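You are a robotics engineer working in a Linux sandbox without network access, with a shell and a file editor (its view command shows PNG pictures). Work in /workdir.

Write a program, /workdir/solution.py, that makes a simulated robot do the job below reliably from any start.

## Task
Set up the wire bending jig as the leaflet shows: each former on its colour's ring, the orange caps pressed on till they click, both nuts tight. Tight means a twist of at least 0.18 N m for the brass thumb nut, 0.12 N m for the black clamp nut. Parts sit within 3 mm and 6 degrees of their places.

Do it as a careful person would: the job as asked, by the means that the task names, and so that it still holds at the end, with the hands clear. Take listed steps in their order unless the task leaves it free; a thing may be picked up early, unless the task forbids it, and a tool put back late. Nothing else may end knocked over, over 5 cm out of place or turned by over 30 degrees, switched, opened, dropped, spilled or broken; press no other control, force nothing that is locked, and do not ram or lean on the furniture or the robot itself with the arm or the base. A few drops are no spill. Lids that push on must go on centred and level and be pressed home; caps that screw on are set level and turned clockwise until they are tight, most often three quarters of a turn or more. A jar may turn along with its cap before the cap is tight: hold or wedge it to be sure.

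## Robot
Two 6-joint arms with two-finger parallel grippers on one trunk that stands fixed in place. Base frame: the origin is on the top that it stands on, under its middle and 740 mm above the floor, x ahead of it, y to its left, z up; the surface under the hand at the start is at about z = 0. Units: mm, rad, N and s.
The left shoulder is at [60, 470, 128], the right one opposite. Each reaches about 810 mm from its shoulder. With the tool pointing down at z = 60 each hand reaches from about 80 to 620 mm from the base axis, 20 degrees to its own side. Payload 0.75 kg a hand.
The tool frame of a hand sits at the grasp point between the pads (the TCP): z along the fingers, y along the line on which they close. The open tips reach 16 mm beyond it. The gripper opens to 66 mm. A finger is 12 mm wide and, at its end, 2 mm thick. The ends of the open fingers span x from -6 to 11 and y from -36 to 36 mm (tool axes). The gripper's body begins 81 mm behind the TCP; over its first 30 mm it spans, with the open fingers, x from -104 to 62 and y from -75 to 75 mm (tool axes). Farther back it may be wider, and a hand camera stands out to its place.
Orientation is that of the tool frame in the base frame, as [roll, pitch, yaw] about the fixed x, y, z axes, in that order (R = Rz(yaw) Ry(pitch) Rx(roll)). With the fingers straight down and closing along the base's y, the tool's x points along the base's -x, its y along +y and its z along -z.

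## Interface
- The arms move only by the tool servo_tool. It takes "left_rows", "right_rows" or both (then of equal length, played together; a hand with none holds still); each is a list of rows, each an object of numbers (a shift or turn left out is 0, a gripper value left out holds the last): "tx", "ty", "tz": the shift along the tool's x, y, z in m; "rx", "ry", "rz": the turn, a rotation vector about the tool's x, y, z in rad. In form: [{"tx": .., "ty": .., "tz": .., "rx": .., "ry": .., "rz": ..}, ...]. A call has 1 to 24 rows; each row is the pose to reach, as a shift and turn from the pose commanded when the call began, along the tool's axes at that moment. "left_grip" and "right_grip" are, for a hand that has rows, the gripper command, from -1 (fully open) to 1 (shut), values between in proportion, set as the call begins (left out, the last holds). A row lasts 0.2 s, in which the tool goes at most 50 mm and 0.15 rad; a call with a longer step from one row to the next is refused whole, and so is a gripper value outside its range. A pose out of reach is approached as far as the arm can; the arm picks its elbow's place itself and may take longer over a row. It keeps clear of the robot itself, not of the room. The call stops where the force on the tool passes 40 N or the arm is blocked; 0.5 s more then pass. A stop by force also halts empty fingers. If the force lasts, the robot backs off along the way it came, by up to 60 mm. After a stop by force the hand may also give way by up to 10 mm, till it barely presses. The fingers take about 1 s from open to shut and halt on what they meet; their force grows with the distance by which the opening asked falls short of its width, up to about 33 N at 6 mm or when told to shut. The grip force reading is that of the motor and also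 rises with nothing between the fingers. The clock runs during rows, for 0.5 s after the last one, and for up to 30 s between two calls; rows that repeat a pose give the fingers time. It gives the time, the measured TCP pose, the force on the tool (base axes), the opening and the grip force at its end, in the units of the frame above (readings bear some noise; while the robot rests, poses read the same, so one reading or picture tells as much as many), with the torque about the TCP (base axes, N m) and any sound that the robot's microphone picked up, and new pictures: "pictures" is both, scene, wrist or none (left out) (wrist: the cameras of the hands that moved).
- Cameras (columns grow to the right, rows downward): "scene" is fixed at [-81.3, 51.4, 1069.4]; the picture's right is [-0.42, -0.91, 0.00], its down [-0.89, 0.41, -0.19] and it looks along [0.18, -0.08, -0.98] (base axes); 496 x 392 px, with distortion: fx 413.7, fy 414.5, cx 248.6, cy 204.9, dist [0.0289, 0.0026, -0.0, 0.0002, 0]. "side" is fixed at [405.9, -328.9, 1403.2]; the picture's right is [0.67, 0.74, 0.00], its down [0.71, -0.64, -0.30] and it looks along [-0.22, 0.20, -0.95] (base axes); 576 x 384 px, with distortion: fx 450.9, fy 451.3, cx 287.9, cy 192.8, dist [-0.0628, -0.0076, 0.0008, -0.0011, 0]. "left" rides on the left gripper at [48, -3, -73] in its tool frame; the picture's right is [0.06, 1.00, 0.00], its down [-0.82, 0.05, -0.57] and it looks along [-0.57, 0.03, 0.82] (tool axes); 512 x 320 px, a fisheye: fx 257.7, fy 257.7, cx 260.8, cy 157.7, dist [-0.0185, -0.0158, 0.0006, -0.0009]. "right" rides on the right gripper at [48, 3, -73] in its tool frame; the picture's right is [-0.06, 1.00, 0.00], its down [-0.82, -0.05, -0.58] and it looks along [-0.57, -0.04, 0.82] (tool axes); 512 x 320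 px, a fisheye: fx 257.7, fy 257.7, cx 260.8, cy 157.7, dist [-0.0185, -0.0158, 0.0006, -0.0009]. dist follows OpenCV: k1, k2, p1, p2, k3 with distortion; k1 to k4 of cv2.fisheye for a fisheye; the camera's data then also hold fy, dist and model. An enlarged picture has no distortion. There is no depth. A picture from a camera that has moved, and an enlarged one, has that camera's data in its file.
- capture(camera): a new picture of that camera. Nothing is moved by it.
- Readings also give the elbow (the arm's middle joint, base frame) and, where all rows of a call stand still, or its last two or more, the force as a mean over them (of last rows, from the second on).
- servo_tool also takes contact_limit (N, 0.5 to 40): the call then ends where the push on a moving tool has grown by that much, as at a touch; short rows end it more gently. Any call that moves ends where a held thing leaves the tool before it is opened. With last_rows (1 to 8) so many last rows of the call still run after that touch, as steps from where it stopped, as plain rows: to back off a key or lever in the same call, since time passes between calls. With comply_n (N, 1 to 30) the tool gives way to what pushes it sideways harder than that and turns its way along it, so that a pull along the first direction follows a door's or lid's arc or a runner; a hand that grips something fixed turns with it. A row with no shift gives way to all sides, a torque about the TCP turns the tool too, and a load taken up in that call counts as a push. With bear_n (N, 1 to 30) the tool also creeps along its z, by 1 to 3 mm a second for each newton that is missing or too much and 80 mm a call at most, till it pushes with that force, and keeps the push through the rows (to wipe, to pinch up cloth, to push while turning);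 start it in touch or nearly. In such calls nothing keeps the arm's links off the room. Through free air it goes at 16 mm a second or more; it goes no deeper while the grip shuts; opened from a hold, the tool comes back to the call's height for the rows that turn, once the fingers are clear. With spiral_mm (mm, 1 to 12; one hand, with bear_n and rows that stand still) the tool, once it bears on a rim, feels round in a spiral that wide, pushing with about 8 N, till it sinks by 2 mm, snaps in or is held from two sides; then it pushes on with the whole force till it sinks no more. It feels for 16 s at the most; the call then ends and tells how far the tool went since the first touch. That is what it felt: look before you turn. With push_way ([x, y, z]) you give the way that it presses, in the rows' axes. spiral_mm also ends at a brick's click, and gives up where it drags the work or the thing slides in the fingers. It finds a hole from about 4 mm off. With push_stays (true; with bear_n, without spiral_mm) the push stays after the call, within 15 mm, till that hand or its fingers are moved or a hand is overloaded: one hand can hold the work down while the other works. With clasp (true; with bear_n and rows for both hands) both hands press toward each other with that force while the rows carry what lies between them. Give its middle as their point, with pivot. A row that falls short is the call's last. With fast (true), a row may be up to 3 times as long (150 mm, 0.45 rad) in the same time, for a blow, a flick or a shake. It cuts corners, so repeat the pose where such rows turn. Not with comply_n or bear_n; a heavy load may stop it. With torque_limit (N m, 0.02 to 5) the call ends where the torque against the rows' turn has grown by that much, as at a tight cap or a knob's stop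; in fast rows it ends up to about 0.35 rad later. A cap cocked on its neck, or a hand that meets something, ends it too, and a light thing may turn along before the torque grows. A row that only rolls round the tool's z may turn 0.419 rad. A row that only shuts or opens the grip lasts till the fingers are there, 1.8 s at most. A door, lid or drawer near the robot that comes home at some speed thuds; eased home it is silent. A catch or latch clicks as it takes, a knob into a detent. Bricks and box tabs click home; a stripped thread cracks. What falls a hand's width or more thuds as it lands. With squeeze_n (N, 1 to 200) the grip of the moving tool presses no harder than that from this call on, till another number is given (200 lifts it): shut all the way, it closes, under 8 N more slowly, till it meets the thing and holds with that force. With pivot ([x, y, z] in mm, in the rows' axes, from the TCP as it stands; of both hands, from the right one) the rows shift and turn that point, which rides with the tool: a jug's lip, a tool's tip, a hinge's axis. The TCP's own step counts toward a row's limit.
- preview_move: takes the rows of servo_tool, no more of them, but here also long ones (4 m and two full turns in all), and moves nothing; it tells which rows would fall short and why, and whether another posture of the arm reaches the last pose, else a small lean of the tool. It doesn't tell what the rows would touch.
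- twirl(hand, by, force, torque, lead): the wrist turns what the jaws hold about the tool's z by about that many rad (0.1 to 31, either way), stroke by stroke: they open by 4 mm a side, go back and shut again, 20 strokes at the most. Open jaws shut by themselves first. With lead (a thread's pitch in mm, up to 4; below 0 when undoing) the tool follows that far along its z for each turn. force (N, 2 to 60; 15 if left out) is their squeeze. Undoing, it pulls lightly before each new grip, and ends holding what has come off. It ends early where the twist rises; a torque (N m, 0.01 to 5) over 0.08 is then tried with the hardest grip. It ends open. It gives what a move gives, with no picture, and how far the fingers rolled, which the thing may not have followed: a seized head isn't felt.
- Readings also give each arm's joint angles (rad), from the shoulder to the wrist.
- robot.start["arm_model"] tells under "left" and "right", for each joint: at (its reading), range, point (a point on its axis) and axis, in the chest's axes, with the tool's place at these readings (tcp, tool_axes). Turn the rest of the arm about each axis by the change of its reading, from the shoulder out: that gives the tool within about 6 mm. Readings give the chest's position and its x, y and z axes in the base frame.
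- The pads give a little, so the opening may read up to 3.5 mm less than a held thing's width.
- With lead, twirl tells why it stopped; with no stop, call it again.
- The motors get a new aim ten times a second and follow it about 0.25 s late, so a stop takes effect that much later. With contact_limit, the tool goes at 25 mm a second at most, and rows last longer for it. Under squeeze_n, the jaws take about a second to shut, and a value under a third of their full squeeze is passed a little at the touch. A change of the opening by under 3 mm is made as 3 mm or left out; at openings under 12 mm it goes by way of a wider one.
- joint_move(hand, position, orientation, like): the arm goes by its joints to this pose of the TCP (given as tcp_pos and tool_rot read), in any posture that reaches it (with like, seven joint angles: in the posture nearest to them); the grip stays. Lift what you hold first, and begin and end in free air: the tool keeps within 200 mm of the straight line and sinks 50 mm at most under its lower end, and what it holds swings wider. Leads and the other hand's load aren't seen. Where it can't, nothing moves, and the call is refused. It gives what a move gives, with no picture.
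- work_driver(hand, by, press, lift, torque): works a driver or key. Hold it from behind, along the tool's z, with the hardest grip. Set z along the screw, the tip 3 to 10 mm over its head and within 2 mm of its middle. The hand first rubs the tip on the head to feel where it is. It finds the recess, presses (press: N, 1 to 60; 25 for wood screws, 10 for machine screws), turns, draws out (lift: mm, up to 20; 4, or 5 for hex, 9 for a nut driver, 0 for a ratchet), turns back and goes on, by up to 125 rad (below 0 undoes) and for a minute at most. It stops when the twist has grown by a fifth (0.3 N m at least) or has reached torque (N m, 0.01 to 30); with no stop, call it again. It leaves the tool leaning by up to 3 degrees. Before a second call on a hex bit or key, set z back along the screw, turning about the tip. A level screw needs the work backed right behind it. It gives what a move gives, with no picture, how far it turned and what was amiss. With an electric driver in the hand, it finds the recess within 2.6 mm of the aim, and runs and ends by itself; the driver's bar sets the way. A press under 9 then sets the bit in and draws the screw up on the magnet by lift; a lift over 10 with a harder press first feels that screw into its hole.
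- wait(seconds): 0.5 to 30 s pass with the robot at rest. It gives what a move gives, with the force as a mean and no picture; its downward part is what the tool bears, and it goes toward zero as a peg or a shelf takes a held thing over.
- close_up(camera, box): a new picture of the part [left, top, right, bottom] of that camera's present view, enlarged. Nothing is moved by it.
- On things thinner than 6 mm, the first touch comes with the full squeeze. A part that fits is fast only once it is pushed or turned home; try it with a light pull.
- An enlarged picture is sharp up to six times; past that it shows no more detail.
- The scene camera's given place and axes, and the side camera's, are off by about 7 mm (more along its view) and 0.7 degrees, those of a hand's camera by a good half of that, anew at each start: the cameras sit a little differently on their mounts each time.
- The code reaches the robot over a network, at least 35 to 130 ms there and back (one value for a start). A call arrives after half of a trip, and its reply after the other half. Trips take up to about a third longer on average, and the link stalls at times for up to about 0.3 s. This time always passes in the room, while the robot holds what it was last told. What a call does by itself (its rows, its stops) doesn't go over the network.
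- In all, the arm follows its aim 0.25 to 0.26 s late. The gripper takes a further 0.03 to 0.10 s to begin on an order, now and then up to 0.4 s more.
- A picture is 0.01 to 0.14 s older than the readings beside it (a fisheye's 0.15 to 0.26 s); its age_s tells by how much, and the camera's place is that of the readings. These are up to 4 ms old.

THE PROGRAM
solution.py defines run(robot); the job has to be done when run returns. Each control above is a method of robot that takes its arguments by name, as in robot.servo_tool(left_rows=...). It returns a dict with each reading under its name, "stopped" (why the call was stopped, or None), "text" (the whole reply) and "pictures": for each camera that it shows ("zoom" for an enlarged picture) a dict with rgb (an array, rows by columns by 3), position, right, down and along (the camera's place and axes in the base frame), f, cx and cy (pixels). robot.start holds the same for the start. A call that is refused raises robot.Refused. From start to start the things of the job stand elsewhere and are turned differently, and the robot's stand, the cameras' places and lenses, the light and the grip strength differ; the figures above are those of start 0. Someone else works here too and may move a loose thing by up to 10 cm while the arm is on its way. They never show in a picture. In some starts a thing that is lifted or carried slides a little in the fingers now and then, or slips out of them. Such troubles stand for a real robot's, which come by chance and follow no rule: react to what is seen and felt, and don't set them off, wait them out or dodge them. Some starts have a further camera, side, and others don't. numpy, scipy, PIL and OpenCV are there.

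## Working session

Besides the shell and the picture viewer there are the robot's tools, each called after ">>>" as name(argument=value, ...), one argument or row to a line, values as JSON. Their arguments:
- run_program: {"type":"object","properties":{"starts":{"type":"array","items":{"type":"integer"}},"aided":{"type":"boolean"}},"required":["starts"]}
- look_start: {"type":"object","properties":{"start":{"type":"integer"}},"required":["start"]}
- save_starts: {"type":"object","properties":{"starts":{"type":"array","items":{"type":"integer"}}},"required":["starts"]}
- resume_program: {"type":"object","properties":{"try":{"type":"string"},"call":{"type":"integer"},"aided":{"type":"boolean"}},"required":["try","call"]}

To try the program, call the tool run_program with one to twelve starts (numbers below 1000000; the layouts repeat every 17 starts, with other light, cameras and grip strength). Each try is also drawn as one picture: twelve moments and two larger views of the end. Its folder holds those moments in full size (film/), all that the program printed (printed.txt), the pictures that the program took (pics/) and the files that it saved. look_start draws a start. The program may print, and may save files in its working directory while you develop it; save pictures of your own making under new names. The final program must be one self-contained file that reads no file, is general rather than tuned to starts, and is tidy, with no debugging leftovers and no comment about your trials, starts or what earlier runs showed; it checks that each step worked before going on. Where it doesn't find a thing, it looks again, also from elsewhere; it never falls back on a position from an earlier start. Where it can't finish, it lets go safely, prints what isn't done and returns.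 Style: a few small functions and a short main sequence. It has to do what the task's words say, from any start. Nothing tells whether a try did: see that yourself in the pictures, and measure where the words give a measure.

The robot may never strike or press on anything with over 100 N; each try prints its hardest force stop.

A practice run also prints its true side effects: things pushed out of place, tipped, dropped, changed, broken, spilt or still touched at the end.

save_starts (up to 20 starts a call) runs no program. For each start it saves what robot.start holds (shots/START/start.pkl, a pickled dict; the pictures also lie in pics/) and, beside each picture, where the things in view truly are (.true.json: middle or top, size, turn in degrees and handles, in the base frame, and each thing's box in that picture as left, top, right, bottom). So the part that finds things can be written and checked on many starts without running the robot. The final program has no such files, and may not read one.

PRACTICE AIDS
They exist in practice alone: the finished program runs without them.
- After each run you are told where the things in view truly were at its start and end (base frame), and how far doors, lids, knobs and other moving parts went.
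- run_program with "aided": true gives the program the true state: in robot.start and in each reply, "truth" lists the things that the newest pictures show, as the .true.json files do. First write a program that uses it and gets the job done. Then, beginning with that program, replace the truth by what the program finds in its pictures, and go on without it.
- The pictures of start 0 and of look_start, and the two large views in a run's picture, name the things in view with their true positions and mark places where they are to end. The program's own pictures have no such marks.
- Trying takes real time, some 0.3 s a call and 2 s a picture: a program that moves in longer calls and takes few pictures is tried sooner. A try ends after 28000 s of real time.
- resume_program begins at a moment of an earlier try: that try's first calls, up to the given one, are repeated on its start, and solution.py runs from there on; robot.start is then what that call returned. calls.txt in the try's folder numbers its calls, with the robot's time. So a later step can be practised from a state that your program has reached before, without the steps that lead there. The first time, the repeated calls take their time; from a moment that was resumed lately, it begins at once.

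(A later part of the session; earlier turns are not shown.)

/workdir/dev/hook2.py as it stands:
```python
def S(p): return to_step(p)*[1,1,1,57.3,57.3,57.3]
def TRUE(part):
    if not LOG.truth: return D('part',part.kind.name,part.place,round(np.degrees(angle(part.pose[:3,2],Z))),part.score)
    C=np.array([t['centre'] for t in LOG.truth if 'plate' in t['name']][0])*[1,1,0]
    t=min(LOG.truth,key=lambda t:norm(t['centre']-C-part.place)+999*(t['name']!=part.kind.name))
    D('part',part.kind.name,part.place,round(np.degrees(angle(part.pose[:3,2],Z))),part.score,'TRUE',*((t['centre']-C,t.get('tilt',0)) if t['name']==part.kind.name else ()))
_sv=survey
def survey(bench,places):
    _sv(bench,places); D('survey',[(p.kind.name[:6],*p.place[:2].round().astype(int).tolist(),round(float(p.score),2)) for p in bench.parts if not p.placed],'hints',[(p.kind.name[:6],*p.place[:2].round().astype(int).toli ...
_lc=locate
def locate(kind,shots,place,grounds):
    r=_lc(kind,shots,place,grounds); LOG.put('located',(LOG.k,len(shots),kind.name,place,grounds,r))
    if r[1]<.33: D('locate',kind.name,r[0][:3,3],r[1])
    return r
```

```bash
cd /workdir && ls && ls src dev runs && wc -l src/*.py && cat build.sh
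```

```text
build.sh
dev
pics
runs
shots
solution.py
src
start0
dev:
an1.py
an2.py
an3.py
an4.py
cal.pkl
exp_collect.py
explib.py
fing.py
fits.pkl
hook.py
hook2.py
lib.py
logs.py
m1.png
m2.png
m3.png
mkset.py
o5.txt
plate.png
platemap.py
plot.py
pm2.py
set
show.py
t1.py
t10.py
t11.py
t2.py
t3.py
t4.py
t5.py
t6.py
t7.py
t8.py
t9.py
track.py
truth.py
v.png
v2.png

runs:
002_start4
004_start0
004_start4
004_start7
005_start4
005_start5
006_start5
006_start9
007_start0
007_start4
008_start1
008_start11
008_start12
008_start13
008_start15
008_start16
008_start2
008_start21
008_start5
008_start7
008_start8
008_start9

src:
a_base.py
b_sight.py
c_parts.py
d_arm.py
e_plan.py
f_start.py
g_find.py
h_job.py
  112 src/a_base.py
  224 src/b_sight.py
  224 src/c_parts.py
  177 src/d_arm.py
  182 src/e_plan.py
   74 src/f_start.py
  108 src/g_find.py
  132 src/h_job.py
 1233 total
#!/bin/bash
# ./build.sh            -> final program;  ./build.sh dev [extra.py] -> with logging hook
cd /workdir
if [ "$1" = dev ]; then (echo 'import os; os.environ["OPENBLAS_NUM_THREADS"]="1"'; cat src/*.py $2 dev/hook.py; cat dev/hook2.py 2>/dev/null) > solution.py; else cat src/*.py > solution.py; fi
cat src/*.py > dev/lib.py; python3 -c "import ast;ast.parse(open('solution.py').read())"
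```

```bash
cd /workdir && cat src/a_base.py src/b_sight.py
```

```text
"""Sets up the wire bending jig in the leaflet's order.

Lengths are in mm and angles in rad. Poses are 4 x 4 matrices in the bench frame, whose origin lies
on the table under the middle of the jig plate. Each arm learns where its hand and camera truly are
from its views of the plate; parts are found by fitting their shapes to the hand cameras' pictures.
"""
from dataclasses import dataclass, field
from functools import cached_property, lru_cache
from itertools import product

import cv2
import numpy as np
from numpy.linalg import inv, norm
from scipy import ndimage
from scipy.interpolate import CubicSpline
from scipy.spatial.transform import Rotation

# ---------------------------------------------------------------- geometry

X, Y, Z = np.eye(3)


class Setback(Exception):
    """A step did not work and has to be tried anew."""


def unit(v):
    return v / np.maximum(norm(v, axis=-1, keepdims=True), 1e-9)


def dot(a, b):
    return (a * b).sum(-1)


def angle(a, b):
    return np.arccos(np.clip(dot(unit(a), unit(b)), -1, 1))


def heading(a):
    return np.stack([np.cos(a), np.sin(a), np.zeros_like(a)], -1)


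def frame(origin=(0, 0, 0), axes=np.eye(3)):
    origin = np.asarray(origin, float)
    pose = np.zeros(np.broadcast_shapes(origin.shape[:-1], axes.shape[:-2]) + (4, 4))
    pose[..., :3, :3], pose[..., :3, 3], pose[..., 3, 3] = axes, origin, 1
    return pose


def turn(vector):
    """The pose that turns by a rotation vector."""
    vector = np.array(vector, float)
    return frame(axes=Rotation.from_rotvec(vector.reshape(-1, 3)).as_matrix().reshape(vector.shape + (3,)))


def to_pose(step):
    """The pose for six numbers: a shift and a rotation vector."""
    return frame(step[..., :3]) @ turn(step[..., 3:])


def to_step(pose):
    vector = Rotation.from_matrix(pose[..., :3, :3].reshape(-1, 3, 3)).as_rotvec()
    return np.concatenate([pose[..., :3, 3], vector.reshape(pose.shape[:-2] + (3,))], -1)


def rotate(pose, vectors):
    return vectors @ np.swapaxes(pose[..., :3, :3], -1, -2)


def apply(pose, points):
    return rotate(pose, points) + (pose[..., None, :3, 3] if pose.ndim > 2 else pose[:3, 3])


def spin(angles, axis=Z):
    return turn(np.multiply.outer(angles, axis))


def circle(count):
    return np.arange(count) * 2 * np.pi / count


def downward(place, yaw, pitch=0.0, roll=0.0):
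    """A tool pose with the fingers down and the camera looking ahead along the yaw."""
    return frame(place) @ spin(yaw) @ spin(np.pi + pitch, Y) @ spin(roll, X)


def robust_step(slopes, misses, scales, prior, pull, weights=1.0):
    """Solves slopes @ step = misses despite outliers; the prior draws the step toward pull."""
    step = np.zeros((slopes.shape[-1], 1))
    for scale in scales:
        trust = weights / (1 + (((slopes @ step)[..., 0] - misses) / scale) ** 2) ** 2
        weighted = np.swapaxes(slopes * trust[..., None], -1, -2)
        information = weighted @ slopes
        step = np.linalg.solve(information + prior, weighted @ misses[..., None] + prior @ pull[..., None])
    return step[..., 0], information


# ---------------------------------------------------------------- the jig and its parts

SHEET, MAT_HEIGHT = 15.0, 10.0
MAT_HALF = np.array([90.0, 100.0])
SHEET_HALF = np.array([75.3, 170.3])
RINGS = {"red": (36, -62, 23.2), "green": (46, -126, 15.7), "blue": (-2, -146, 12.7),
         "yellow": (-38, -82, 19.2), "purple": (-46, -28, 9.7)}
AXLES = [(24, 8), (-16, 33), (24, 58)]
SPINDLE, STUD, SOCKET = (28, 130), (-56, -148), (-40, 98)
PRINTED_WIRE = [[(6.5, 149.1), (-9.8, 141.2), (-25.4, 132.1), (-33.4, 123.2), (-38.7, 112.4)],
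                [(-25.9, 82), (-16.4, 74.6), (-0.8, 66), (4.3, 62.6), (8, 57.8), (7.7, 52.2), (1.9, 40.9),
                 (0.1, 35.2), (0.8, 29.7), (6.3, 18.1), (8.3, 12.6), (7.5, 7.2), (2.8, 2.9), (-8.7, -2.5),
                 (-31, -10.3)]]


# ---------------------------------------------------------------- pictures

TIP = np.array([2.6, 0.0, 16.0])
FINGER_END = np.array([(8.66, 7.15, -16), (5, 1.43, 0), (5, -0.07, 0), (-5, -0.07, 0), (-10.38, 1.38, -16)])
FINGER_OUTLINE = np.array([(-28, 3.5, -66), (-5.5, -0.4, 0.5), (5.3, -0.4, 0.5), (5.3, 1.9, 0.5), (15, 16, -40),
                           (24, 15, -52), (25, 27, -53), (10, 45, -80), (-20, 5, -90)])


def both_fingers(points, gap):
    """Points given from one fingertip, as they lie on each finger in the tool frame."""
    return [(points + TIP + gap / 2 * Y) * [1, side, 1] for side in (1, -1)]


def along_line(corners, fractions):
    return np.concatenate([a + np.outer(fractions, b - a) for a, b in zip(corners, corners[1:])])


def sample(image, pixels):
    """The image's values at an array of pixel places."""
    flat = np.float32(pixels).reshape(-1, 2)
    padded = np.resize(flat, (len(flat) // 512 + 1, 512, 2))
    values = cv2.remap(image, padded, None, cv2.INTER_LINEAR, borderMode=cv2.BORDER_REPLICATE)
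    return values.reshape((-1,) + image.shape[2:])[:len(flat)].reshape(pixels.shape[:-1] + image.shape[2:])


class Shot:
    """A hand camera's picture, with the camera's pose."""

    def __init__(self, data, tool, mount, gap, white):
        self.data, self.pose, self.mount, self.gap = data, tool @ mount, mount, gap
        self.rgb = np.float32(data["rgb"] / (255 * white))
        self.fisheye = data.get("model") == "fisheye"
        self.middle = np.array([data["cx"], data["cy"]])

    @property
    def tool(self):
        return self.pose @ inv(self.mount)

    def pixels(self, points):
        """Where points given in the camera's frame show."""
        if self.fisheye:
            off = norm(points[..., :2], axis=-1) + 1e-9
            bearing = np.minimum(np.arctan2(off, points[..., 2]), 1.5)
            scale = bearing * np.polyval([*self.data["dist"][::-1], 1], bearing ** 2) / off
        else:
            scale = 1 / np.maximum(points[..., 2], 1)
        return self.middle + self.data["f"] * scale[..., None] * points[..., :2]

    def project(self, points):
        return self.pixels(apply(inv(self.pose), points))

    @cached_property
    def clear(self):
        """1 where the view is blocked neither by the fingers nor by the picture's rim."""
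        mask = np.zeros(self.rgb.shape[:2], np.float32)
        mask[3:-3, 3:-3] = 1
        if self.fisheye:
            mask *= cv2.circle(np.zeros_like(mask), tuple(map(int, self.middle)), 250, 1, -1)
        for outline in both_fingers(FINGER_OUTLINE, self.gap):
            points = along_line(np.vstack([outline, outline[:1]]), np.arange(8) / 8)
            cv2.fillPoly(mask, [np.int32(self.pixels(apply(inv(self.mount), points)))], 0)
        return cv2.erode(mask, np.ones((5, 5)))

    @cached_property
    def smooth(self):
        return cv2.GaussianBlur(self.rgb, (0, 0), 0.6 if self.fisheye else 1.0)

    @cached_property
    def hsv(self):
        hue, saturation, value = cv2.split(cv2.cvtColor(self.smooth, cv2.COLOR_RGB2HSV))
        return (hue + 40) % 360 - 40, saturation * value / (value + 0.05), value

    def likeness(self, colour):
        """From 0 to 1, how well each pixel lies in these ranges of hue, saturation and value."""
        return np.prod([np.clip(0.5 + np.minimum(channel - low, high - channel) / blur, 0, 1)
                        for channel, (low, high), blur in zip(self.hsv, colour, (8, 0.1, 0.2))], 0)

    def shows(self, pixels):
        return sample(self.clear, pixels) > 0.9

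    def covered(self, bodies):
        """1 where one of these clouds of points hides the view."""
        mask = np.zeros_like(self.clear)
        for points in bodies:
            cv2.fillConvexPoly(mask, cv2.convexHull(np.int32(self.project(points))), 1)
        return cv2.dilate(mask, np.ones((5, 5)))

    def across(self, pose, points, tangents):
        """For edge points of a body at a pose: pixels, edge normals and their response to a move of the body."""
        moved = inv(self.pose) @ pose @ to_pose(np.vstack([np.zeros(6), 1e-4 * np.eye(6)]))
        pixels = self.pixels(apply(moved, points))
        normals = unit(self.pixels(apply(moved[0], points + 0.1 * tangents)) - pixels[0])[:, ::-1] * [1, -1]
        return pixels[0], normals, dot(pixels[1:] - pixels[0], normals).T / 1e-4


def profiles(image, pixels, normals, offsets):
    """The image's values across each edge point, averaged a little along the edge."""
    lines = pixels[:, None] + offsets[:, None] * normals[:, None]
    return sum(sample(image, lines + side * normals[:, None, ::-1] * [1, -1]) for side in (-1.2, 0, 1.2)) / 3


def peaks(response, offsets):
    """The offset and height of each row's peak; a peak at the row's end has no height."""
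    rows, best = np.arange(len(response)), response.argmax(1)
    inner = np.clip(best, 1, len(offsets) - 2)
    before, at, after = (response[rows, inner + k] for k in (-1, 0, 1))
    shift = np.clip(0.5 * (before - after) / np.minimum(before - 2 * at + after, -1e-9), -1, 1)
    return offsets[inner] + shift * (offsets[1] - offsets[0]), at * (best == inner)


def brightening(image, pixels, normals, reach, lines=False):
    """The offset and strength of the steepest rise (for lines: the deepest dip) across each edge point."""
    offsets = np.arange(-reach - 3, reach + 3.01, 0.5)
    values = profiles(image, pixels, normals, offsets)
    response = np.where(np.reshape(lines, (-1, 1)), 7.5 * ndimage.gaussian_filter1d(values, 2.5, order=2),
                        2 * ndimage.gaussian_filter1d(values, 1.5, order=1))
    return peaks(response[:, 6:-6], offsets[6:-6])


@lru_cache
def sheet_marks():
    """Points on the sheet's border (sort 0), rings (1) and printed wire (2), with their tangents."""
    marks = []
    for out in (X, -X, Y, -Y):
        side = np.cross(Z, out)
        reach, length = abs(out[:2]) @ SHEET_HALF, abs(side[:2]) @ SHEET_HALF
        marks += [(reach * out + s * side, side, 0) for s in np.arange(3 - length, length - 2, 3)]
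    for x, y, radius in RINGS.values():
        for out, side in product(heading(np.arange(0, 2 * np.pi, 3 / radius)), (1, -1)):
            marks.append(([x, y, 0] + (radius + 2.1 * side) * out, side * np.cross(out, Z), 1))
    for wire in PRINTED_WIRE:
        run = np.r_[0, np.cumsum(norm(np.diff(wire, axis=0), axis=1))]
        curve = CubicSpline(run, np.c_[wire, 0 * run])
        marks += [(curve(s), unit(curve(s, 1)), 2) for s in np.arange(0, run[-1], 2)]
    points, tangents, sorts = map(np.array, zip(*marks))
    return points + SHEET * Z, tangents, sorts


def track_plate(shot, reaches, doubt, cover=None):
    """Corrects the shot's pose by the plate's print. Returns how far off the tool may still be, in mm."""
    points, tangents, sorts = sheet_marks()
    image = shot.rgb.min(2) / np.percentile(shot.rgb.min(2), 95)
    visible = shot.clear if cover is None else shot.clear * (1 - cover)
    tool = believed = shot.tool
    nearness = np.minimum(170 / norm(points - shot.pose[:3, 3], axis=1), 1) ** np.where(sorts == 0, 5, 1)
    points, tangents = apply(inv(tool), points), rotate(inv(tool), tangents)
    prior = np.diag(np.repeat([0.3, 60], 3) ** 2) / doubt ** 2
    for reach in reaches:
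        pixels, normals, slopes = shot.across(tool, points, tangents)
        misses, strength = brightening(image, pixels, normals, reach, sorts == 2)
        seen = (sample(visible, pixels) > 0.9) & ((sorts == 0) | (reach < 10))
        used = seen & (strength > 0.025) & (sample(visible, pixels + misses[:, None] * normals) > 0.9)
        step, information = robust_step(slopes[used], misses[used], np.geomspace(reach, max(0.3, reach / 12), 7),
                                        prior, to_step(inv(tool) @ believed), nearness[used])
        tool = tool @ to_pose(step)
    agreeing = (abs(slopes @ step - misses)[used] < 0.8).sum()
    if agreeing < max(70, 0.45 * seen.sum()):
        return np.inf
    shot.pose = believed @ inv(tool) @ shot.pose
    return np.sqrt(np.trace(inv(information + 1e-6 * np.eye(6))[:3, :3]))


def table_grid(low, high, pitch, height):
    xs, ys = (np.arange(a, b, pitch) for a, b in zip(low, high))
    return np.stack(np.broadcast_arrays(xs[:, None], ys, float(height)), -1)


def from_above(shots, images, grid):
    """The pictures laid onto a level grid and averaged, the steeper views counting for more."""
    total, weights = 0, 1e-9
    for shot, image in zip(shots, images):
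        pixels = shot.project(grid)
        weight = shot.shows(pixels) * unit(shot.pose[:3, 3] - grid)[..., 2] ** 6
        total, weights = total + weight * sample(image, pixels), weights + weight
    return total / weights, weights > 0.02


def spot(view, grid, half, yaws):
    """The pose of the rectangle inside which a view from above is most positive, and round which most negative."""
    cells, yaws = table_grid((-220, -220), (221, 221), grid[1, 0, 0] - grid[0, 0, 0], 0), np.radians(yaws)
    outside = ((abs(rotate(turn(-yaw * Z), cells)[..., :2]) - half).max(-1) for yaw in yaws)
    matches = np.array([cv2.filter2D(view, -1, np.interp(out, (-2, 2, 12, 16), (1, -1, -1, 0)),
                                     borderType=cv2.BORDER_CONSTANT) for out in outside])
    k, i, j = np.unravel_index(matches.argmax(), matches.shape)
    return frame(grid[i, j] * [1, 1, 0]) @ turn(yaws[k] * Z)


def spot_plate(shot):
    """The plate's rough pose in the base frame: where a bright sheet of its size lies on darker ground."""
    grid = table_grid((-120, -500), (680, 500), 4, SHEET)
    light = np.clip(shot.rgb.min(2) / np.percentile(shot.rgb.min(2), 95), 0.35, 0.75) - 0.55
    return spot(sample(light * shot.clear, shot.project(grid)), grid, SHEET_HALF, range(-30, 31, 3))


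def sheet_colour(shot):
    """The tint that the white sheet has in this camera."""
    pixels = shot.project(table_grid(-SHEET_HALF + 5, SHEET_HALF - 4, 5, SHEET))
    colours = sample(np.float32(shot.data["rgb"]), pixels)[shot.shows(pixels)]
    colours = colours[colours.max(1) <= max(245, np.percentile(colours.max(1), 30))]
    return np.median(colours / (colours.mean(1, keepdims=True) + 1e-6), 0)


def fit_mount(shots):
    """The camera's pose in the tool frame, from the outline of the fingertips; None if it doesn't show."""
    change = np.eye(4)
    prior = np.diag(np.repeat([0.05, 1500], 3) ** 2)
    for reach in (60, 50, 35, 20, 10, 5, 3, 3):
        found = []
        for shot in shots:
            image = np.log(shot.rgb.mean(2) + 0.15)
            for outline, side in zip(both_fingers(FINGER_END, shot.gap), (1, -1)):
                long_edges = np.repeat([True, False, True, True], 12)
                points = along_line(outline, np.linspace(0.12, 0.88, 12))[long_edges]
                tangents = side * np.repeat(unit(outline[:-1] - outline[1:]), 12, 0)[long_edges]
                pixels, normals, slopes = shot.across(shot.tool @ change, points, tangents)
                misses, strength = brightening(image, pixels, normals, reach)
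                found.append(np.c_[slopes, misses][strength > 0.03])
        found = np.vstack(found)
        step, _ = robust_step(found[:, :6], found[:, 6], np.geomspace(reach, reach / 4, 6), prior, -to_step(change))
        change = change @ to_pose(step)
    agreeing = (abs(found[:, :6] @ step - found[:, 6]) < 1.5).sum()
    return inv(change) @ shots[0].mount if agreeing > 40 * len(shots) else None
```

```bash
cd /workdir && cat src/c_parts.py src/d_arm.py
```

```text
# ---------------------------------------------------------------- finding parts

SMOOTH, CREASE, GROOVE, HOLE, OUTLINE = range(5)
EDGE_WORTH = np.array([0, 0.7, 0.6, 1.0, 1.0])
ANY, GREY = (-99, 999), (-1, 0.14)
BLACK, TABLE_COLOUR = (ANY, GREY, (-1, 0.42)), ((115, 180), (0.12, 0.4), ANY)


def ring(radius, z, first, second, out, sort, count):
    """Edge points round the axis. The two faces' normals and the way out are given as (outward, upward)."""
    return [(radius * way + z * Z, np.cross(Z, way), *(r * way + up * Z for r, up in (first, second, out)), sort)
            for way in heading(np.arange(count) * 2 * np.pi / count)]


def turned(profile, holes, bevel, groove=0.0):
    """The edges of a round part, from its profile going up and its holes' rims, all as (radius, z)."""
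    corners = np.array([(0, profile[0][1]), *profile, (0, profile[-1][1])], float)
    normals = unit(np.diff(corners, axis=0))[:, ::-1] * [1, -1]
    edges = [edge for r, z in holes for edge in ring(r, z, (0, z), (0, z), (-1, 0), HOLE, 16)]
    for corner, below, above in zip(profile, normals, normals[1:]):
        out, sort = below + above, CREASE if below @ above < 0.72 else SMOOTH
        edges += ring(*(corner - bevel * (1 - below @ above) * out), below, above, out, sort, 32)
    radius, ways = corners[:, 0].max(), heading(np.arange(33) * np.pi / 16)
    low, high = corners[corners[:, 0] == radius, 1]
    edges += [(radius * unit(a + b) + z * Z, Z, a, b, a + b, SMOOTH)
              for a, b in zip(ways, ways[1:]) for z in np.linspace(low + 1.5, high - 1.5, 6) if abs(z) >= groove]
    for z in (groove, -groove) if groove else ():
        edges += ring(radius, z, (1, 0), (1, 0), (0, -z), GROOVE, 20)
    return [np.array(column) for column in zip(*edges)]


def slotted(half, bevel=0.3):
    """The edges of a block with a slot in its top."""
    edges = []
    for (a, b, along), s, t in product(((X, Y, Z), (Y, Z, X), (Z, X, Y)), (1, -1), (1, -1)):
        edges += [((s * a + t * b + f * along) * (half - bevel), along, s * a, t * b, s * a + t * b, CREASE)
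                  for f in np.linspace(-0.8, 0.8, 2 * round(along @ half / 4))]
    for s, t, f in product((1, -1), (1, -1), np.linspace(0.2, 0.85, 4)):
        edges.append((s * X + (t * Y + f * Z) * half, Z, t * Y, t * Y, -s * X, HOLE))
        edges.append((s * X + (t * f * Y + Z) * half, Y, Z, Z, -s * X, HOLE))
    return [np.array(column) for column in zip(*edges)]


@dataclass(eq=False)
class Kind:
    """A sort of part. Its frame lies in its middle, with z pointing up once it is in place.

    It is laid out on one side of the plate. Level is how high it sits over the sheet, pin the top of what takes it.
    """
    name: str
    side: int
    colour: tuple
    edges: list
    seats: list
    level: float
    pin: float

    @cached_property
    def half(self):
        return self.edges[0].max(0)

    def seated(self, seat):
        return frame([*seat, SHEET + self.level + self.half[2]])

    def width(self, holds):
        """Its width between the fingers."""
        return 2 * (self.half[abs(holds[..., :3, 1]).argmax(-1)])


def former(colour, radius, hue, saturation):
    return Kind(colour + " former", -1, (hue, (saturation, 2), ANY),
                turned([(radius, -10), (radius, 10)], [(3.2, 10), (4.8, -10)], 0.25), [RINGS[colour][:2]], 0, 16)


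CLAMP_NUT = Kind("black clamp nut", -1, BLACK,
                 turned([(7, -6.5), (11.7, -2.5), (11.7, 6.5)], [(3.15, 6.5), (3.15, -6.5)], 0), [STUD], 6, 21)
GUIDE = Kind("slotted wire guide", -1, BLACK, slotted(np.array([13, 7, 16])), [SOCKET], 0, 9)
ROLLER = Kind("steel roller", 1, (ANY, GREY, ANY),
              turned([(12.9, -7), (12.9, 7)], [(5.3, 7), (5.3, -7)], 0.2, 2), AXLES, 0, 23)
CAP = Kind("orange axle cap", 1, ((10, 39), (0.55, 2), ANY),
           turned([(8.9, -7.5), (8.9, 4.1), (4.4, 7.5)], [(3.2, -6.8)], 0.2), AXLES, 15, 23)
FORMERS = [former("purple", 9.5, (250, 295), 0.25), former("blue", 12.5, (210, 246), 0.3),
           former("green", 15.5, (118, 155), 0.37), former("yellow", 19, (43, 66), 0.45), former("red", 23, (-12, 13), 0.35)]
SPOOL = Kind("gold wire spool", 1, (ANY, GREY, (0.25, 2)),
             turned([(27, -15), (27, 15)], [(4.5, 15), (4.5, -15)], 0, 12.5), [SPINDLE], 0, 54)
DISC = Kind("brown brake disc", 1, ((8, 29), (0.22, 0.66), ANY),
            turned([(17, -5), (17, 5)], [(4.5, 5), (4.5, -5)], 0), [SPINDLE], 30, 54)
THUMB_NUT = Kind("brass thumb nut", 1, ((31, 75), (0.48, 2), ANY),
                 turned([(9, -7.5), (14.6, -3), (14.6, 7.5)], [(4.15, 7.5), (4.15, -7.5)], 0), [SPINDLE], 40, 54)
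KINDS = [CLAMP_NUT, GUIDE, ROLLER, CAP, *FORMERS, SPOOL, DISC, THUMB_NUT]


@dataclass(eq=False)
class Part:
    kind: Kind
    pose: np.ndarray
    score: float = 0.0
    inspected: bool = False
    placed: bool = False

    @property
    def place(self):
        return self.pose[:3, 3]

    @property
    def points(self):
        return apply(self.pose, self.kind.edges[0])


def seek_edges(kind, shot, image, poses, reach):
    """For each pose and edge point: its response to a move, how far off its edge is seen, how clearly, and its worth."""
    points, tangents, first, second, outs, sorts = kind.edges
    sight = apply(inv(poses), shot.pose[None, :3, 3]) - points
    facing, also = dot(sight, first) > 0, dot(sight, second) > 0
    sorts = np.where(facing != also, OUTLINE, sorts * facing * ((sorts != GROOVE) | (reach < 2.2)))
    which, edge = np.nonzero(sorts)
    sight, sort = unit(sight[which, edge]), sorts[which, edge]
    normals = np.cross(sight, tangents[edge])
    squareness = np.minimum(4 * np.minimum(dot(sight, first[edge]), dot(sight, second[edge])), 1)
    worth = EDGE_WORTH[sort] * norm(normals, axis=1) * np.where(sort == OUTLINE, 1, squareness)
    normals = unit(normals * dot(normals, outs[edge])[:, None])
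    levers, normals = rotate(poses[which], np.stack([points[edge], normals], 1)).swapaxes(0, 1)
    pixels, beside = shot.project(poses[which, :3, 3] + levers + np.array([0 * normals, normals]))
    offsets = np.linspace(-1.35, 1.35, 23) * reach
    values = sample(image, pixels[:, None] + offsets[:, None] * (beside - pixels)[:, None])
    inner, outer, within, beyond = values[:, 1:-3, :3], values[:, 3:-1, :3], values[:, :-4, 3], values[:, 4:, 3]
    change = (outer - inner) / ((outer + inner) @ np.float32([0.015] * 3) + 0.02)[..., None]
    sort, grey = sort[:, None], kind.colour[1] == GREY
    contrast = abs(change) @ np.float32([1 / 3] * 3)
    fitting = within * np.where(sort == OUTLINE, 1 - (0.15 if grey else 0.7) * beyond, np.where(sort == CREASE, beyond, 1))
    found = np.zeros(sorts.shape + (9,))
    found[which, edge] = np.c_[normals, np.cross(levers, normals), np.transpose(peaks(fitting * contrast / (1 + contrast) / (1 + 0.4 * (offsets[2:-2] / reach) ** 2), offsets[2:-2])),
                               worth * shot.shows(pixels)]
    return found


def fit(kind, shots, poses, stages, spread, slack):
    """Draws guessed poses onto a part's edges, keeping fewer at each stage. Returns the poses and scores, best first.

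    A guess may be off by spread (three shifts, three turns), and each picture by slack against the others.
    """
    images = [np.dstack([shot.smooth, shot.likeness(kind.colour) * shot.clear]) for shot in shots]
    prior = np.diag(np.r_[spread, [slack] * 3 * len(shots)] ** -2.0)
    moved = np.zeros((len(poses), len(prior)))
    for reach, keep in stages:
        shifts = moved[:, 6:].reshape(len(poses), -1, 3).swapaxes(0, 1)
        found = np.stack([seek_edges(kind, shot, image, frame(shift) @ poses, reach)
                          for shot, image, shift in zip(shots, images, shifts)], 1)
        own = (np.eye(len(shots))[:, None, :, None] * found[..., None, :3]).reshape(found.shape[:3] + (-1,))
        found = np.concatenate([found[..., 6:], found[..., :6], own], -1).reshape(len(poses), -1, 3 + len(prior))
        found = np.take_along_axis(found, np.argsort(-found[..., 2:3], 1)[:, :(found[..., 2] > 0).sum(1).max() + 1], 1)
        misses, clearness, worth, slopes = found[..., 0], found[..., 1], found[..., 2], found[..., 3:]
        step, _ = robust_step(slopes, misses, reach * np.array([1.5, 0.8, 0.5, 0.35]), prior, -moved, worth * (clearness * 3 / reach) ** 2)
        near = np.exp(-((dot(slopes, step[:, None]) - misses) / (0.3 * reach)) ** 2)
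        scores = dot(worth, clearness * near) / np.sqrt(60 * len(shots) * (worth.sum(1) + 5))
        poses = frame(poses[:, :3, 3] + step[:, :3], (turn(step[:, 3:6]) @ poses)[:, :3, :3])
        best = np.argsort(-scores)[:keep]
        poses, scores, moved = poses[best], scores[best], (moved + step)[best]
    return poses, scores


def depth(kind, poses):
    """How far the part reaches down from its middle."""
    return -(poses[..., 2, :3] @ kind.edges[0].T).min(-1)


def attitudes(kind, tilts):
    """Ways in which a part may be turned, about 30 degrees apart."""
    leans = [tilt * way for tilt in np.radians(tilts) for way in heading(np.arange(0, 6.2, 0.55 / max(np.sin(tilt), 0.01)))]
    spins = np.arange(0, np.pi, np.pi / 6 if kind is GUIDE else np.pi)
    return (turn(leans)[:, None] @ turn(np.outer(spins, Z))).reshape(-1, 4, 4)


def guesses(kind, place, turns, grounds):
    """Poses in which a part may lie about there, on ground of one of these heights."""
    upright = turns[turns[:, 2, 2] > 0.99]
    poses = np.concatenate([turns, *(frame(5 * way) @ upright for way in heading(np.arange(5) * 1.26))])
    poses = frame([*place[:2], 0] + depth(kind, poses)[:, None] * Z) @ poses
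    return np.concatenate([frame(height * Z) @ poses for height in grounds])


def glimpse(kind, shots, place, grounds):
    """The rough pose of a part that may lie about there, and how well it matches these wide views."""
    rim = place + norm(kind.half) * heading(np.arange(6) * 1.05)
    shots = sorted(shots, key=lambda shot: norm(shot.pose[:3, 3] - place) - 40 * shot.shows(shot.project(rim)).sum())
    shots = [shot for shot in shots if shot.shows(shot.project(place))][:3] or shots[:1]
    turns = attitudes(kind, (0, 30, 90, 180) if kind is CAP else (0, 30, 90))
    poses, scores = fit(kind, shots, guesses(kind, place, turns, grounds), ((6, 16), (4.5, 6), (3.5, 3), (3, 1)), [6, 6, 4, 0.3, 0.3, 0.3], 1.2)
    return poses[0], scores[0]


def locate(kind, shots, place, grounds):
    """The pose of a part that lies about there, and how well it matches these close views."""
    turns, spread = attitudes(kind, range(0, 181, 30)), np.array([10, 10, 10, 1, 1, 1])
    poses, _ = fit(kind, shots, guesses(kind, place, turns, grounds), ((7, 40), (5, 20), (3.5, 10), (2.5, 5)), spread / 2, 0.7)
    poses = np.concatenate([poses, frame(poses[0, :3, 3]) @ turns])
    poses, _ = fit(kind, shots, poses, ((3.5, 30), (2.5, 12), (2, 4)), spread / 5, 0.7)
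    flipped = frame(np.outer([-3, 0, 3], Z)) @ turn(np.pi * X)
    poses = np.concatenate([poses, poses[0] @ flipped])
    poses, scores = fit(kind, shots, poses, ((2, 7), (1.5, 7), (1.2, 7)), spread / 5, 0.7)
    reversible = kind in (ROLLER, SPOOL, DISC) and poses[0, 2, 2] < 0
    return poses[0] @ turn(np.pi * X * reversible), scores[0]


def likely_places(kind, shots, grid, free, bare):
    """Where on the free ground a patch of the part's colour and size shows; for a roller, its dark hole."""
    grid = grid + (19 if kind is ROLLER else 5 + 1.4 * kind.half[2]) * Z
    if kind.colour[1] != GREY:
        view, seen = from_above(shots, [shot.likeness(kind.colour) for shot in shots], grid)
    elif kind is SPOOL:
        view, seen = from_above(shots, [np.log(shot.smooth.min(2) + 0.1) for shot in shots], grid)
    else:
        view, seen = from_above(shots, [-np.log(shot.hsv[2] + 0.1) for shot in shots], grid)
    if kind.colour == BLACK:
        view += 0.5 * bare * from_above(shots, [1 - shot.likeness(TABLE_COLOUR) for shot in shots], grid * [1, 1, 0] + 12 * Z)[0]
    weight, size = 1.0 * (seen & free), (5 if kind is ROLLER else kind.half[0]) / (grid[1, 0, 0] - grid[0, 0, 0])
    patch = ndimage.gaussian_filter(view * weight, size / 2) / (ndimage.gaussian_filter(weight, size / 2) + 1e-6)
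    patch = np.where(weight, patch, np.median(patch[weight > 0]))
    around = [ndimage.shift(patch, 1.8 * size * way[:2], order=0, mode="nearest") for way in heading(np.arange(16) * np.pi / 8)]
    salience = (patch - np.percentile(around, 80, axis=0)) * weight
    tops = (salience == ndimage.maximum_filter(salience, 9)) & (salience > 0.1)
    return grid[tops][np.argsort(-salience[tops])[:9]]

# ---------------------------------------------------------------- the arms

JOINT_LOW = np.array([-2.2, -1.3, 0.2, -2.2, 0.35, -2.95])
JOINT_HIGH = np.array([2.2, 1.36, 2.8, 2.2, 2.12, 2.95])
FRICTION = np.array([5.3, 8.8, 6.2, 1.6, 1.5, 4.1]) / 1000
STIFFNESS = np.array([43, 265, 227, 10.4, 37, 10.4]) * 1000
ERROR_SPREAD = np.r_[[0.05] * 6, 0.03, 0.03, 0.02, 0.02, 25, 25, 8, 0.015, 0.015, 0.05, [0.7] * 3, [0.005] * 3]
OPEN = 66.0


class Arm:
    """One arm with its camera. Its joints are reckoned from the tool's pose as the motors read it."""

    def __init__(self, robot, name):
        self.robot, self.name, self.side = robot, name, 1 if name == "left" else -1
        model = robot.start["arm_model"][name]
        links = np.array([*np.array(model["point"])[[1, 3, 5]], model["tcp"]])
        self.shoulder = links[0] + robot.start["chest position"]
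        self.lengths = norm(np.diff(links, axis=0), axis=1)
        self.base = frame(self.shoulder)
        self.errors, self.views, self.rest = np.zeros(len(ERROR_SPREAD)), [], np.zeros(6)
        self.white = np.ones(3)
        self.read(robot.start)
        self.aim = self.joints
        camera = robot.start["pictures"][name]
        axes = Rotation.from_matrix(np.c_[camera["right"], camera["down"], camera["along"]]).as_matrix()
        self.mount = inv(self.forward(self.joints)) @ frame(camera["position"] - self.shoulder, axes)

    def read(self, reply):
        axes = Rotation.from_euler("xyz", reply[self.name + "_tool_rot"]).as_matrix()
        self.joints = self.backward(frame(reply[self.name + "_tcp_pos"] - self.shoulder, axes))
        self.gap, self.reply = reply[self.name + "_finger_gap"], reply
        return reply

    def elbow_and_wrist(self, q):
        out, upper, fore = heading(q[..., 0]), q[..., 1:2], q[..., 1:2] + q[..., 2:3]
        elbow = self.lengths[0] * (out * np.sin(upper) + Z * np.cos(upper))
        return elbow, elbow + self.lengths[1] * (out * np.sin(fore) + Z * np.cos(fore))

    def forward(self, q):
        """The tool's pose from the shoulder, for an arm without errors."""
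        pose = frame(self.elbow_and_wrist(q)[1]) @ turn(q[..., :1] * Z) @ turn((q[..., 1:2] + q[..., 2:3]) * Y)
        return pose @ turn(q[..., 3:4] * Z) @ turn(q[..., 4:5] * Y) @ turn(q[..., 5:] * Z) @ frame(self.lengths[2] * Z)

    def backward(self, pose):
        upper, fore, hand = self.lengths
        wrist = pose[..., :3, 3] - hand * pose[..., :3, 2]
        swing = np.arctan2(wrist[..., 1], wrist[..., 0])
        bend = np.arccos(np.clip((dot(wrist, wrist) - upper ** 2 - fore ** 2) / (2 * upper * fore), -1, 1))
        lean = angle(wrist, Z) - np.arctan2(fore * np.sin(bend), upper + fore * np.cos(bend))
        r = turn(-(lean + bend)[..., None] * Y) @ turn(-swing[..., None] * Z) @ pose
        return np.stack([swing, lean, bend, np.arctan2(r[..., 1, 2], r[..., 0, 2]), angle(r[..., :3, 2], Z),
                         np.arctan2(r[..., 2, 1], -r[..., 2, 0])], -1)

    def bent(self, q, errors):
        """What the joints are truly off by: their offsets and their sag under the arm's weight."""
        upper, fore = np.sin(q[..., 1]), np.sin(q[..., 1] + q[..., 2])
        pitch = np.cos(q[..., 1] + q[..., 2]) * np.sin(q[..., 4]) + fore * np.cos(q[..., 3]) * np.cos(q[..., 4])
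        load = np.stack([upper + 0.55 * fore, fore, -fore * np.sin(q[..., 3]) * np.sin(q[..., 4]), pitch], -1)
        return errors[..., :6] + (errors[..., 6:10] * load) @ np.eye(6)[1:5]

    def modelled(self, q, errors):
        arm = self.forward(q + self.bent(q, errors))
        return self.base @ to_pose(errors[..., 10:16]) @ arm @ to_pose(errors[..., 16:])

    def unexplained(self, q):
        """What the model missed at the latest view of the plate; it fades away from that posture."""
        near = np.exp(-(norm(q - self.views[-1][0], axis=-1) / 0.5) ** 4) if self.views else 0 * q[..., 0]
        return to_pose(near[..., None] * self.rest)

    def pose_at(self, q):
        return self.modelled(q, self.errors) @ self.unexplained(q)

    @property
    def pose(self):
        return self.pose_at(self.joints)

    def joints_for(self, pose):
        target = inv(self.base @ to_pose(self.errors[10:16])) @ pose
        q = self.backward(target)
        for _ in range(2):
            q = self.backward(target @ inv(to_pose(self.errors[16:]) @ self.unexplained(q))) - self.bent(q, self.errors)
        q[..., 5] = (q[..., 5] + np.pi) % (2 * np.pi) - np.pi
        return q

    @property
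    def foot(self):
        return apply(self.base, self.errors[10:13])

    def bearing(self, place):
        return np.arctan2(place[1] - self.foot[1], place[0] - self.foot[0])

    def learn(self, pose):
        """Fits the arm's errors anew, now that the tool has been seen at this pose."""
        self.views.append((self.joints, pose))
        q, seen = map(np.array, zip(*self.views[:12], *self.views[12:][-40:]))
        nudges = np.vstack([0 * ERROR_SPREAD, 1e-3 * np.diag(ERROR_SPREAD)])
        for _ in range(3 if len(q) < 6 else 1):
            misses = to_step(inv(self.modelled(q, (self.errors + nudges)[:, None])) @ seen) / np.repeat([0.5, 0.003], 3)
            misses = misses.reshape(len(nudges), -1)
            step, _ = robust_step((misses[0] - misses[1:]).T / 1e-3, misses[0], (1e3, 6, 6), np.eye(len(ERROR_SPREAD)),
                                  -self.errors / ERROR_SPREAD)
            self.errors = self.errors + step * ERROR_SPREAD
        self.rest = to_step(inv(self.modelled(self.joints, self.errors)) @ pose)

    def look(self, place=None, width=0.0):
        """The camera's whole view, or an enlarged one that is about that wide around a place."""
        if place is None:
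            data = self.robot.capture(camera=self.name)["pictures"][self.name]
        else:
            whole = Shot(self.robot.start["pictures"][self.name], self.pose, self.mount, self.gap, self.white)
            half = int(np.clip(whole.data["f"] * np.arctan(width / 2 / norm(place - whole.pose[:3, 3])), 28, 158))
            u, v = np.clip(whole.project(place), half, np.array(whole.rgb.shape[1::-1]) - half).astype(int).tolist()
            data = self.robot.close_up(camera=self.name, box=[u - half, v - half, u + half, v + half])["pictures"]["zoom"]
        return Shot(data, self.pose, self.mount, self.gap, self.white)

    def play(self, path, gap=None, **options):
        """Commands a run of joint postures, one a row. Returns all that the robot reported."""
        report = ""
        if gap is not None:
            options[self.name + "_grip"] = float(np.clip(1 - 2 * gap / OPEN, -1, 1))
        for start in range(0, len(path), 24):
            postures = np.array(path[start:start + 24])
            steps = to_step(inv(self.forward(self.aim)) @ self.forward(postures)) / np.repeat([1000, 1], 3)
            rows = [dict(zip(("tx", "ty", "tz", "rx", "ry", "rz"), step.tolist())) for step in steps]
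            reply = self.read(self.robot.servo_tool(**{self.name + "_rows": rows}, **options))
            report += reply["text"]
            self.aim = self.joints if reply["stopped"] else postures[-1]
            if reply["stopped"]:
                break
        return report

    def paced(self, corners, speed):
        """Rows along a line of postures, eased in and out, at about that many mm a row."""
        fine = np.vstack([along_line(np.array(corners), np.arange(6) / 6), corners[-1]])
        poses = self.forward(fine)
        steps = to_step(inv(poses[:-1]) @ poses[1:])
        run = np.r_[0, np.cumsum(np.maximum(norm(steps[:, :3], axis=1) / speed, norm(steps[:, 3:], axis=1) / 0.14))]
        pace = np.r_[0.5, np.ones(max(int(np.ceil(run[-1] - 1)), 0)), 0.5]
        return [np.array([np.interp(s, run, joint) for joint in fine.T]) for s in np.cumsum(pace) / pace.sum() * run[-1]]

    def follow(self, corners, speed, gap=None):
        """Moves through free air, leading each joint by its friction so that it ends on its aim."""
        path = np.array(self.paced([self.aim, *corners], speed))
        led = path + FRICTION * np.clip(np.diff([self.joints, *path], axis=0) / 0.001, -1, 1)
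        self.play([*led, led[-1], led[-1], path[-1]], gap)
        if self.reply["stopped"]:
            raise Setback(f"the {self.name} arm was stopped: {self.reply['stopped']}")
        lag = self.joints - self.aim
        self.aim = self.aim + lag - np.clip(0.6 * lag, -0.003, 0.003)

    def line(self, pose, speed=14.0, gap=None):
        """Moves the tool straight to a pose."""
        start = self.pose
        steps = np.outer(np.arange(1, 5) / 4, to_step(inv(start) @ pose))
        self.follow(self.joints_for(start @ to_pose(steps)), speed, gap)

    def route(self, pose, height):
        """The postures on the way to a pose, at no less than this height."""
        ends = np.array([self.pose, pose])
        ends[:, 2, 3] = np.maximum(ends[:, 2, 3], height)
        way = self.pose_at(np.linspace(*self.joints_for(ends), 24))
        way[:, 2, 3] = np.linspace(*ends[:, 2, 3], 24)
        return self.joints_for(way)

    def settle(self, pose, tolerance=0.7):
        """Works the tool onto a nearby pose against the joints' friction."""
        for _ in range(4):
            miss = to_step(inv(pose @ frame(TIP)) @ self.pose @ frame(TIP))
            if norm(miss * [1, 1, 0.6, 30, 30, 30]) < tolerance:
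                break
            self.follow([self.joints_for(pose)], 14.0)

    def grip(self, gap, **options):
        return self.play([self.aim] * 4, gap, **options)
```

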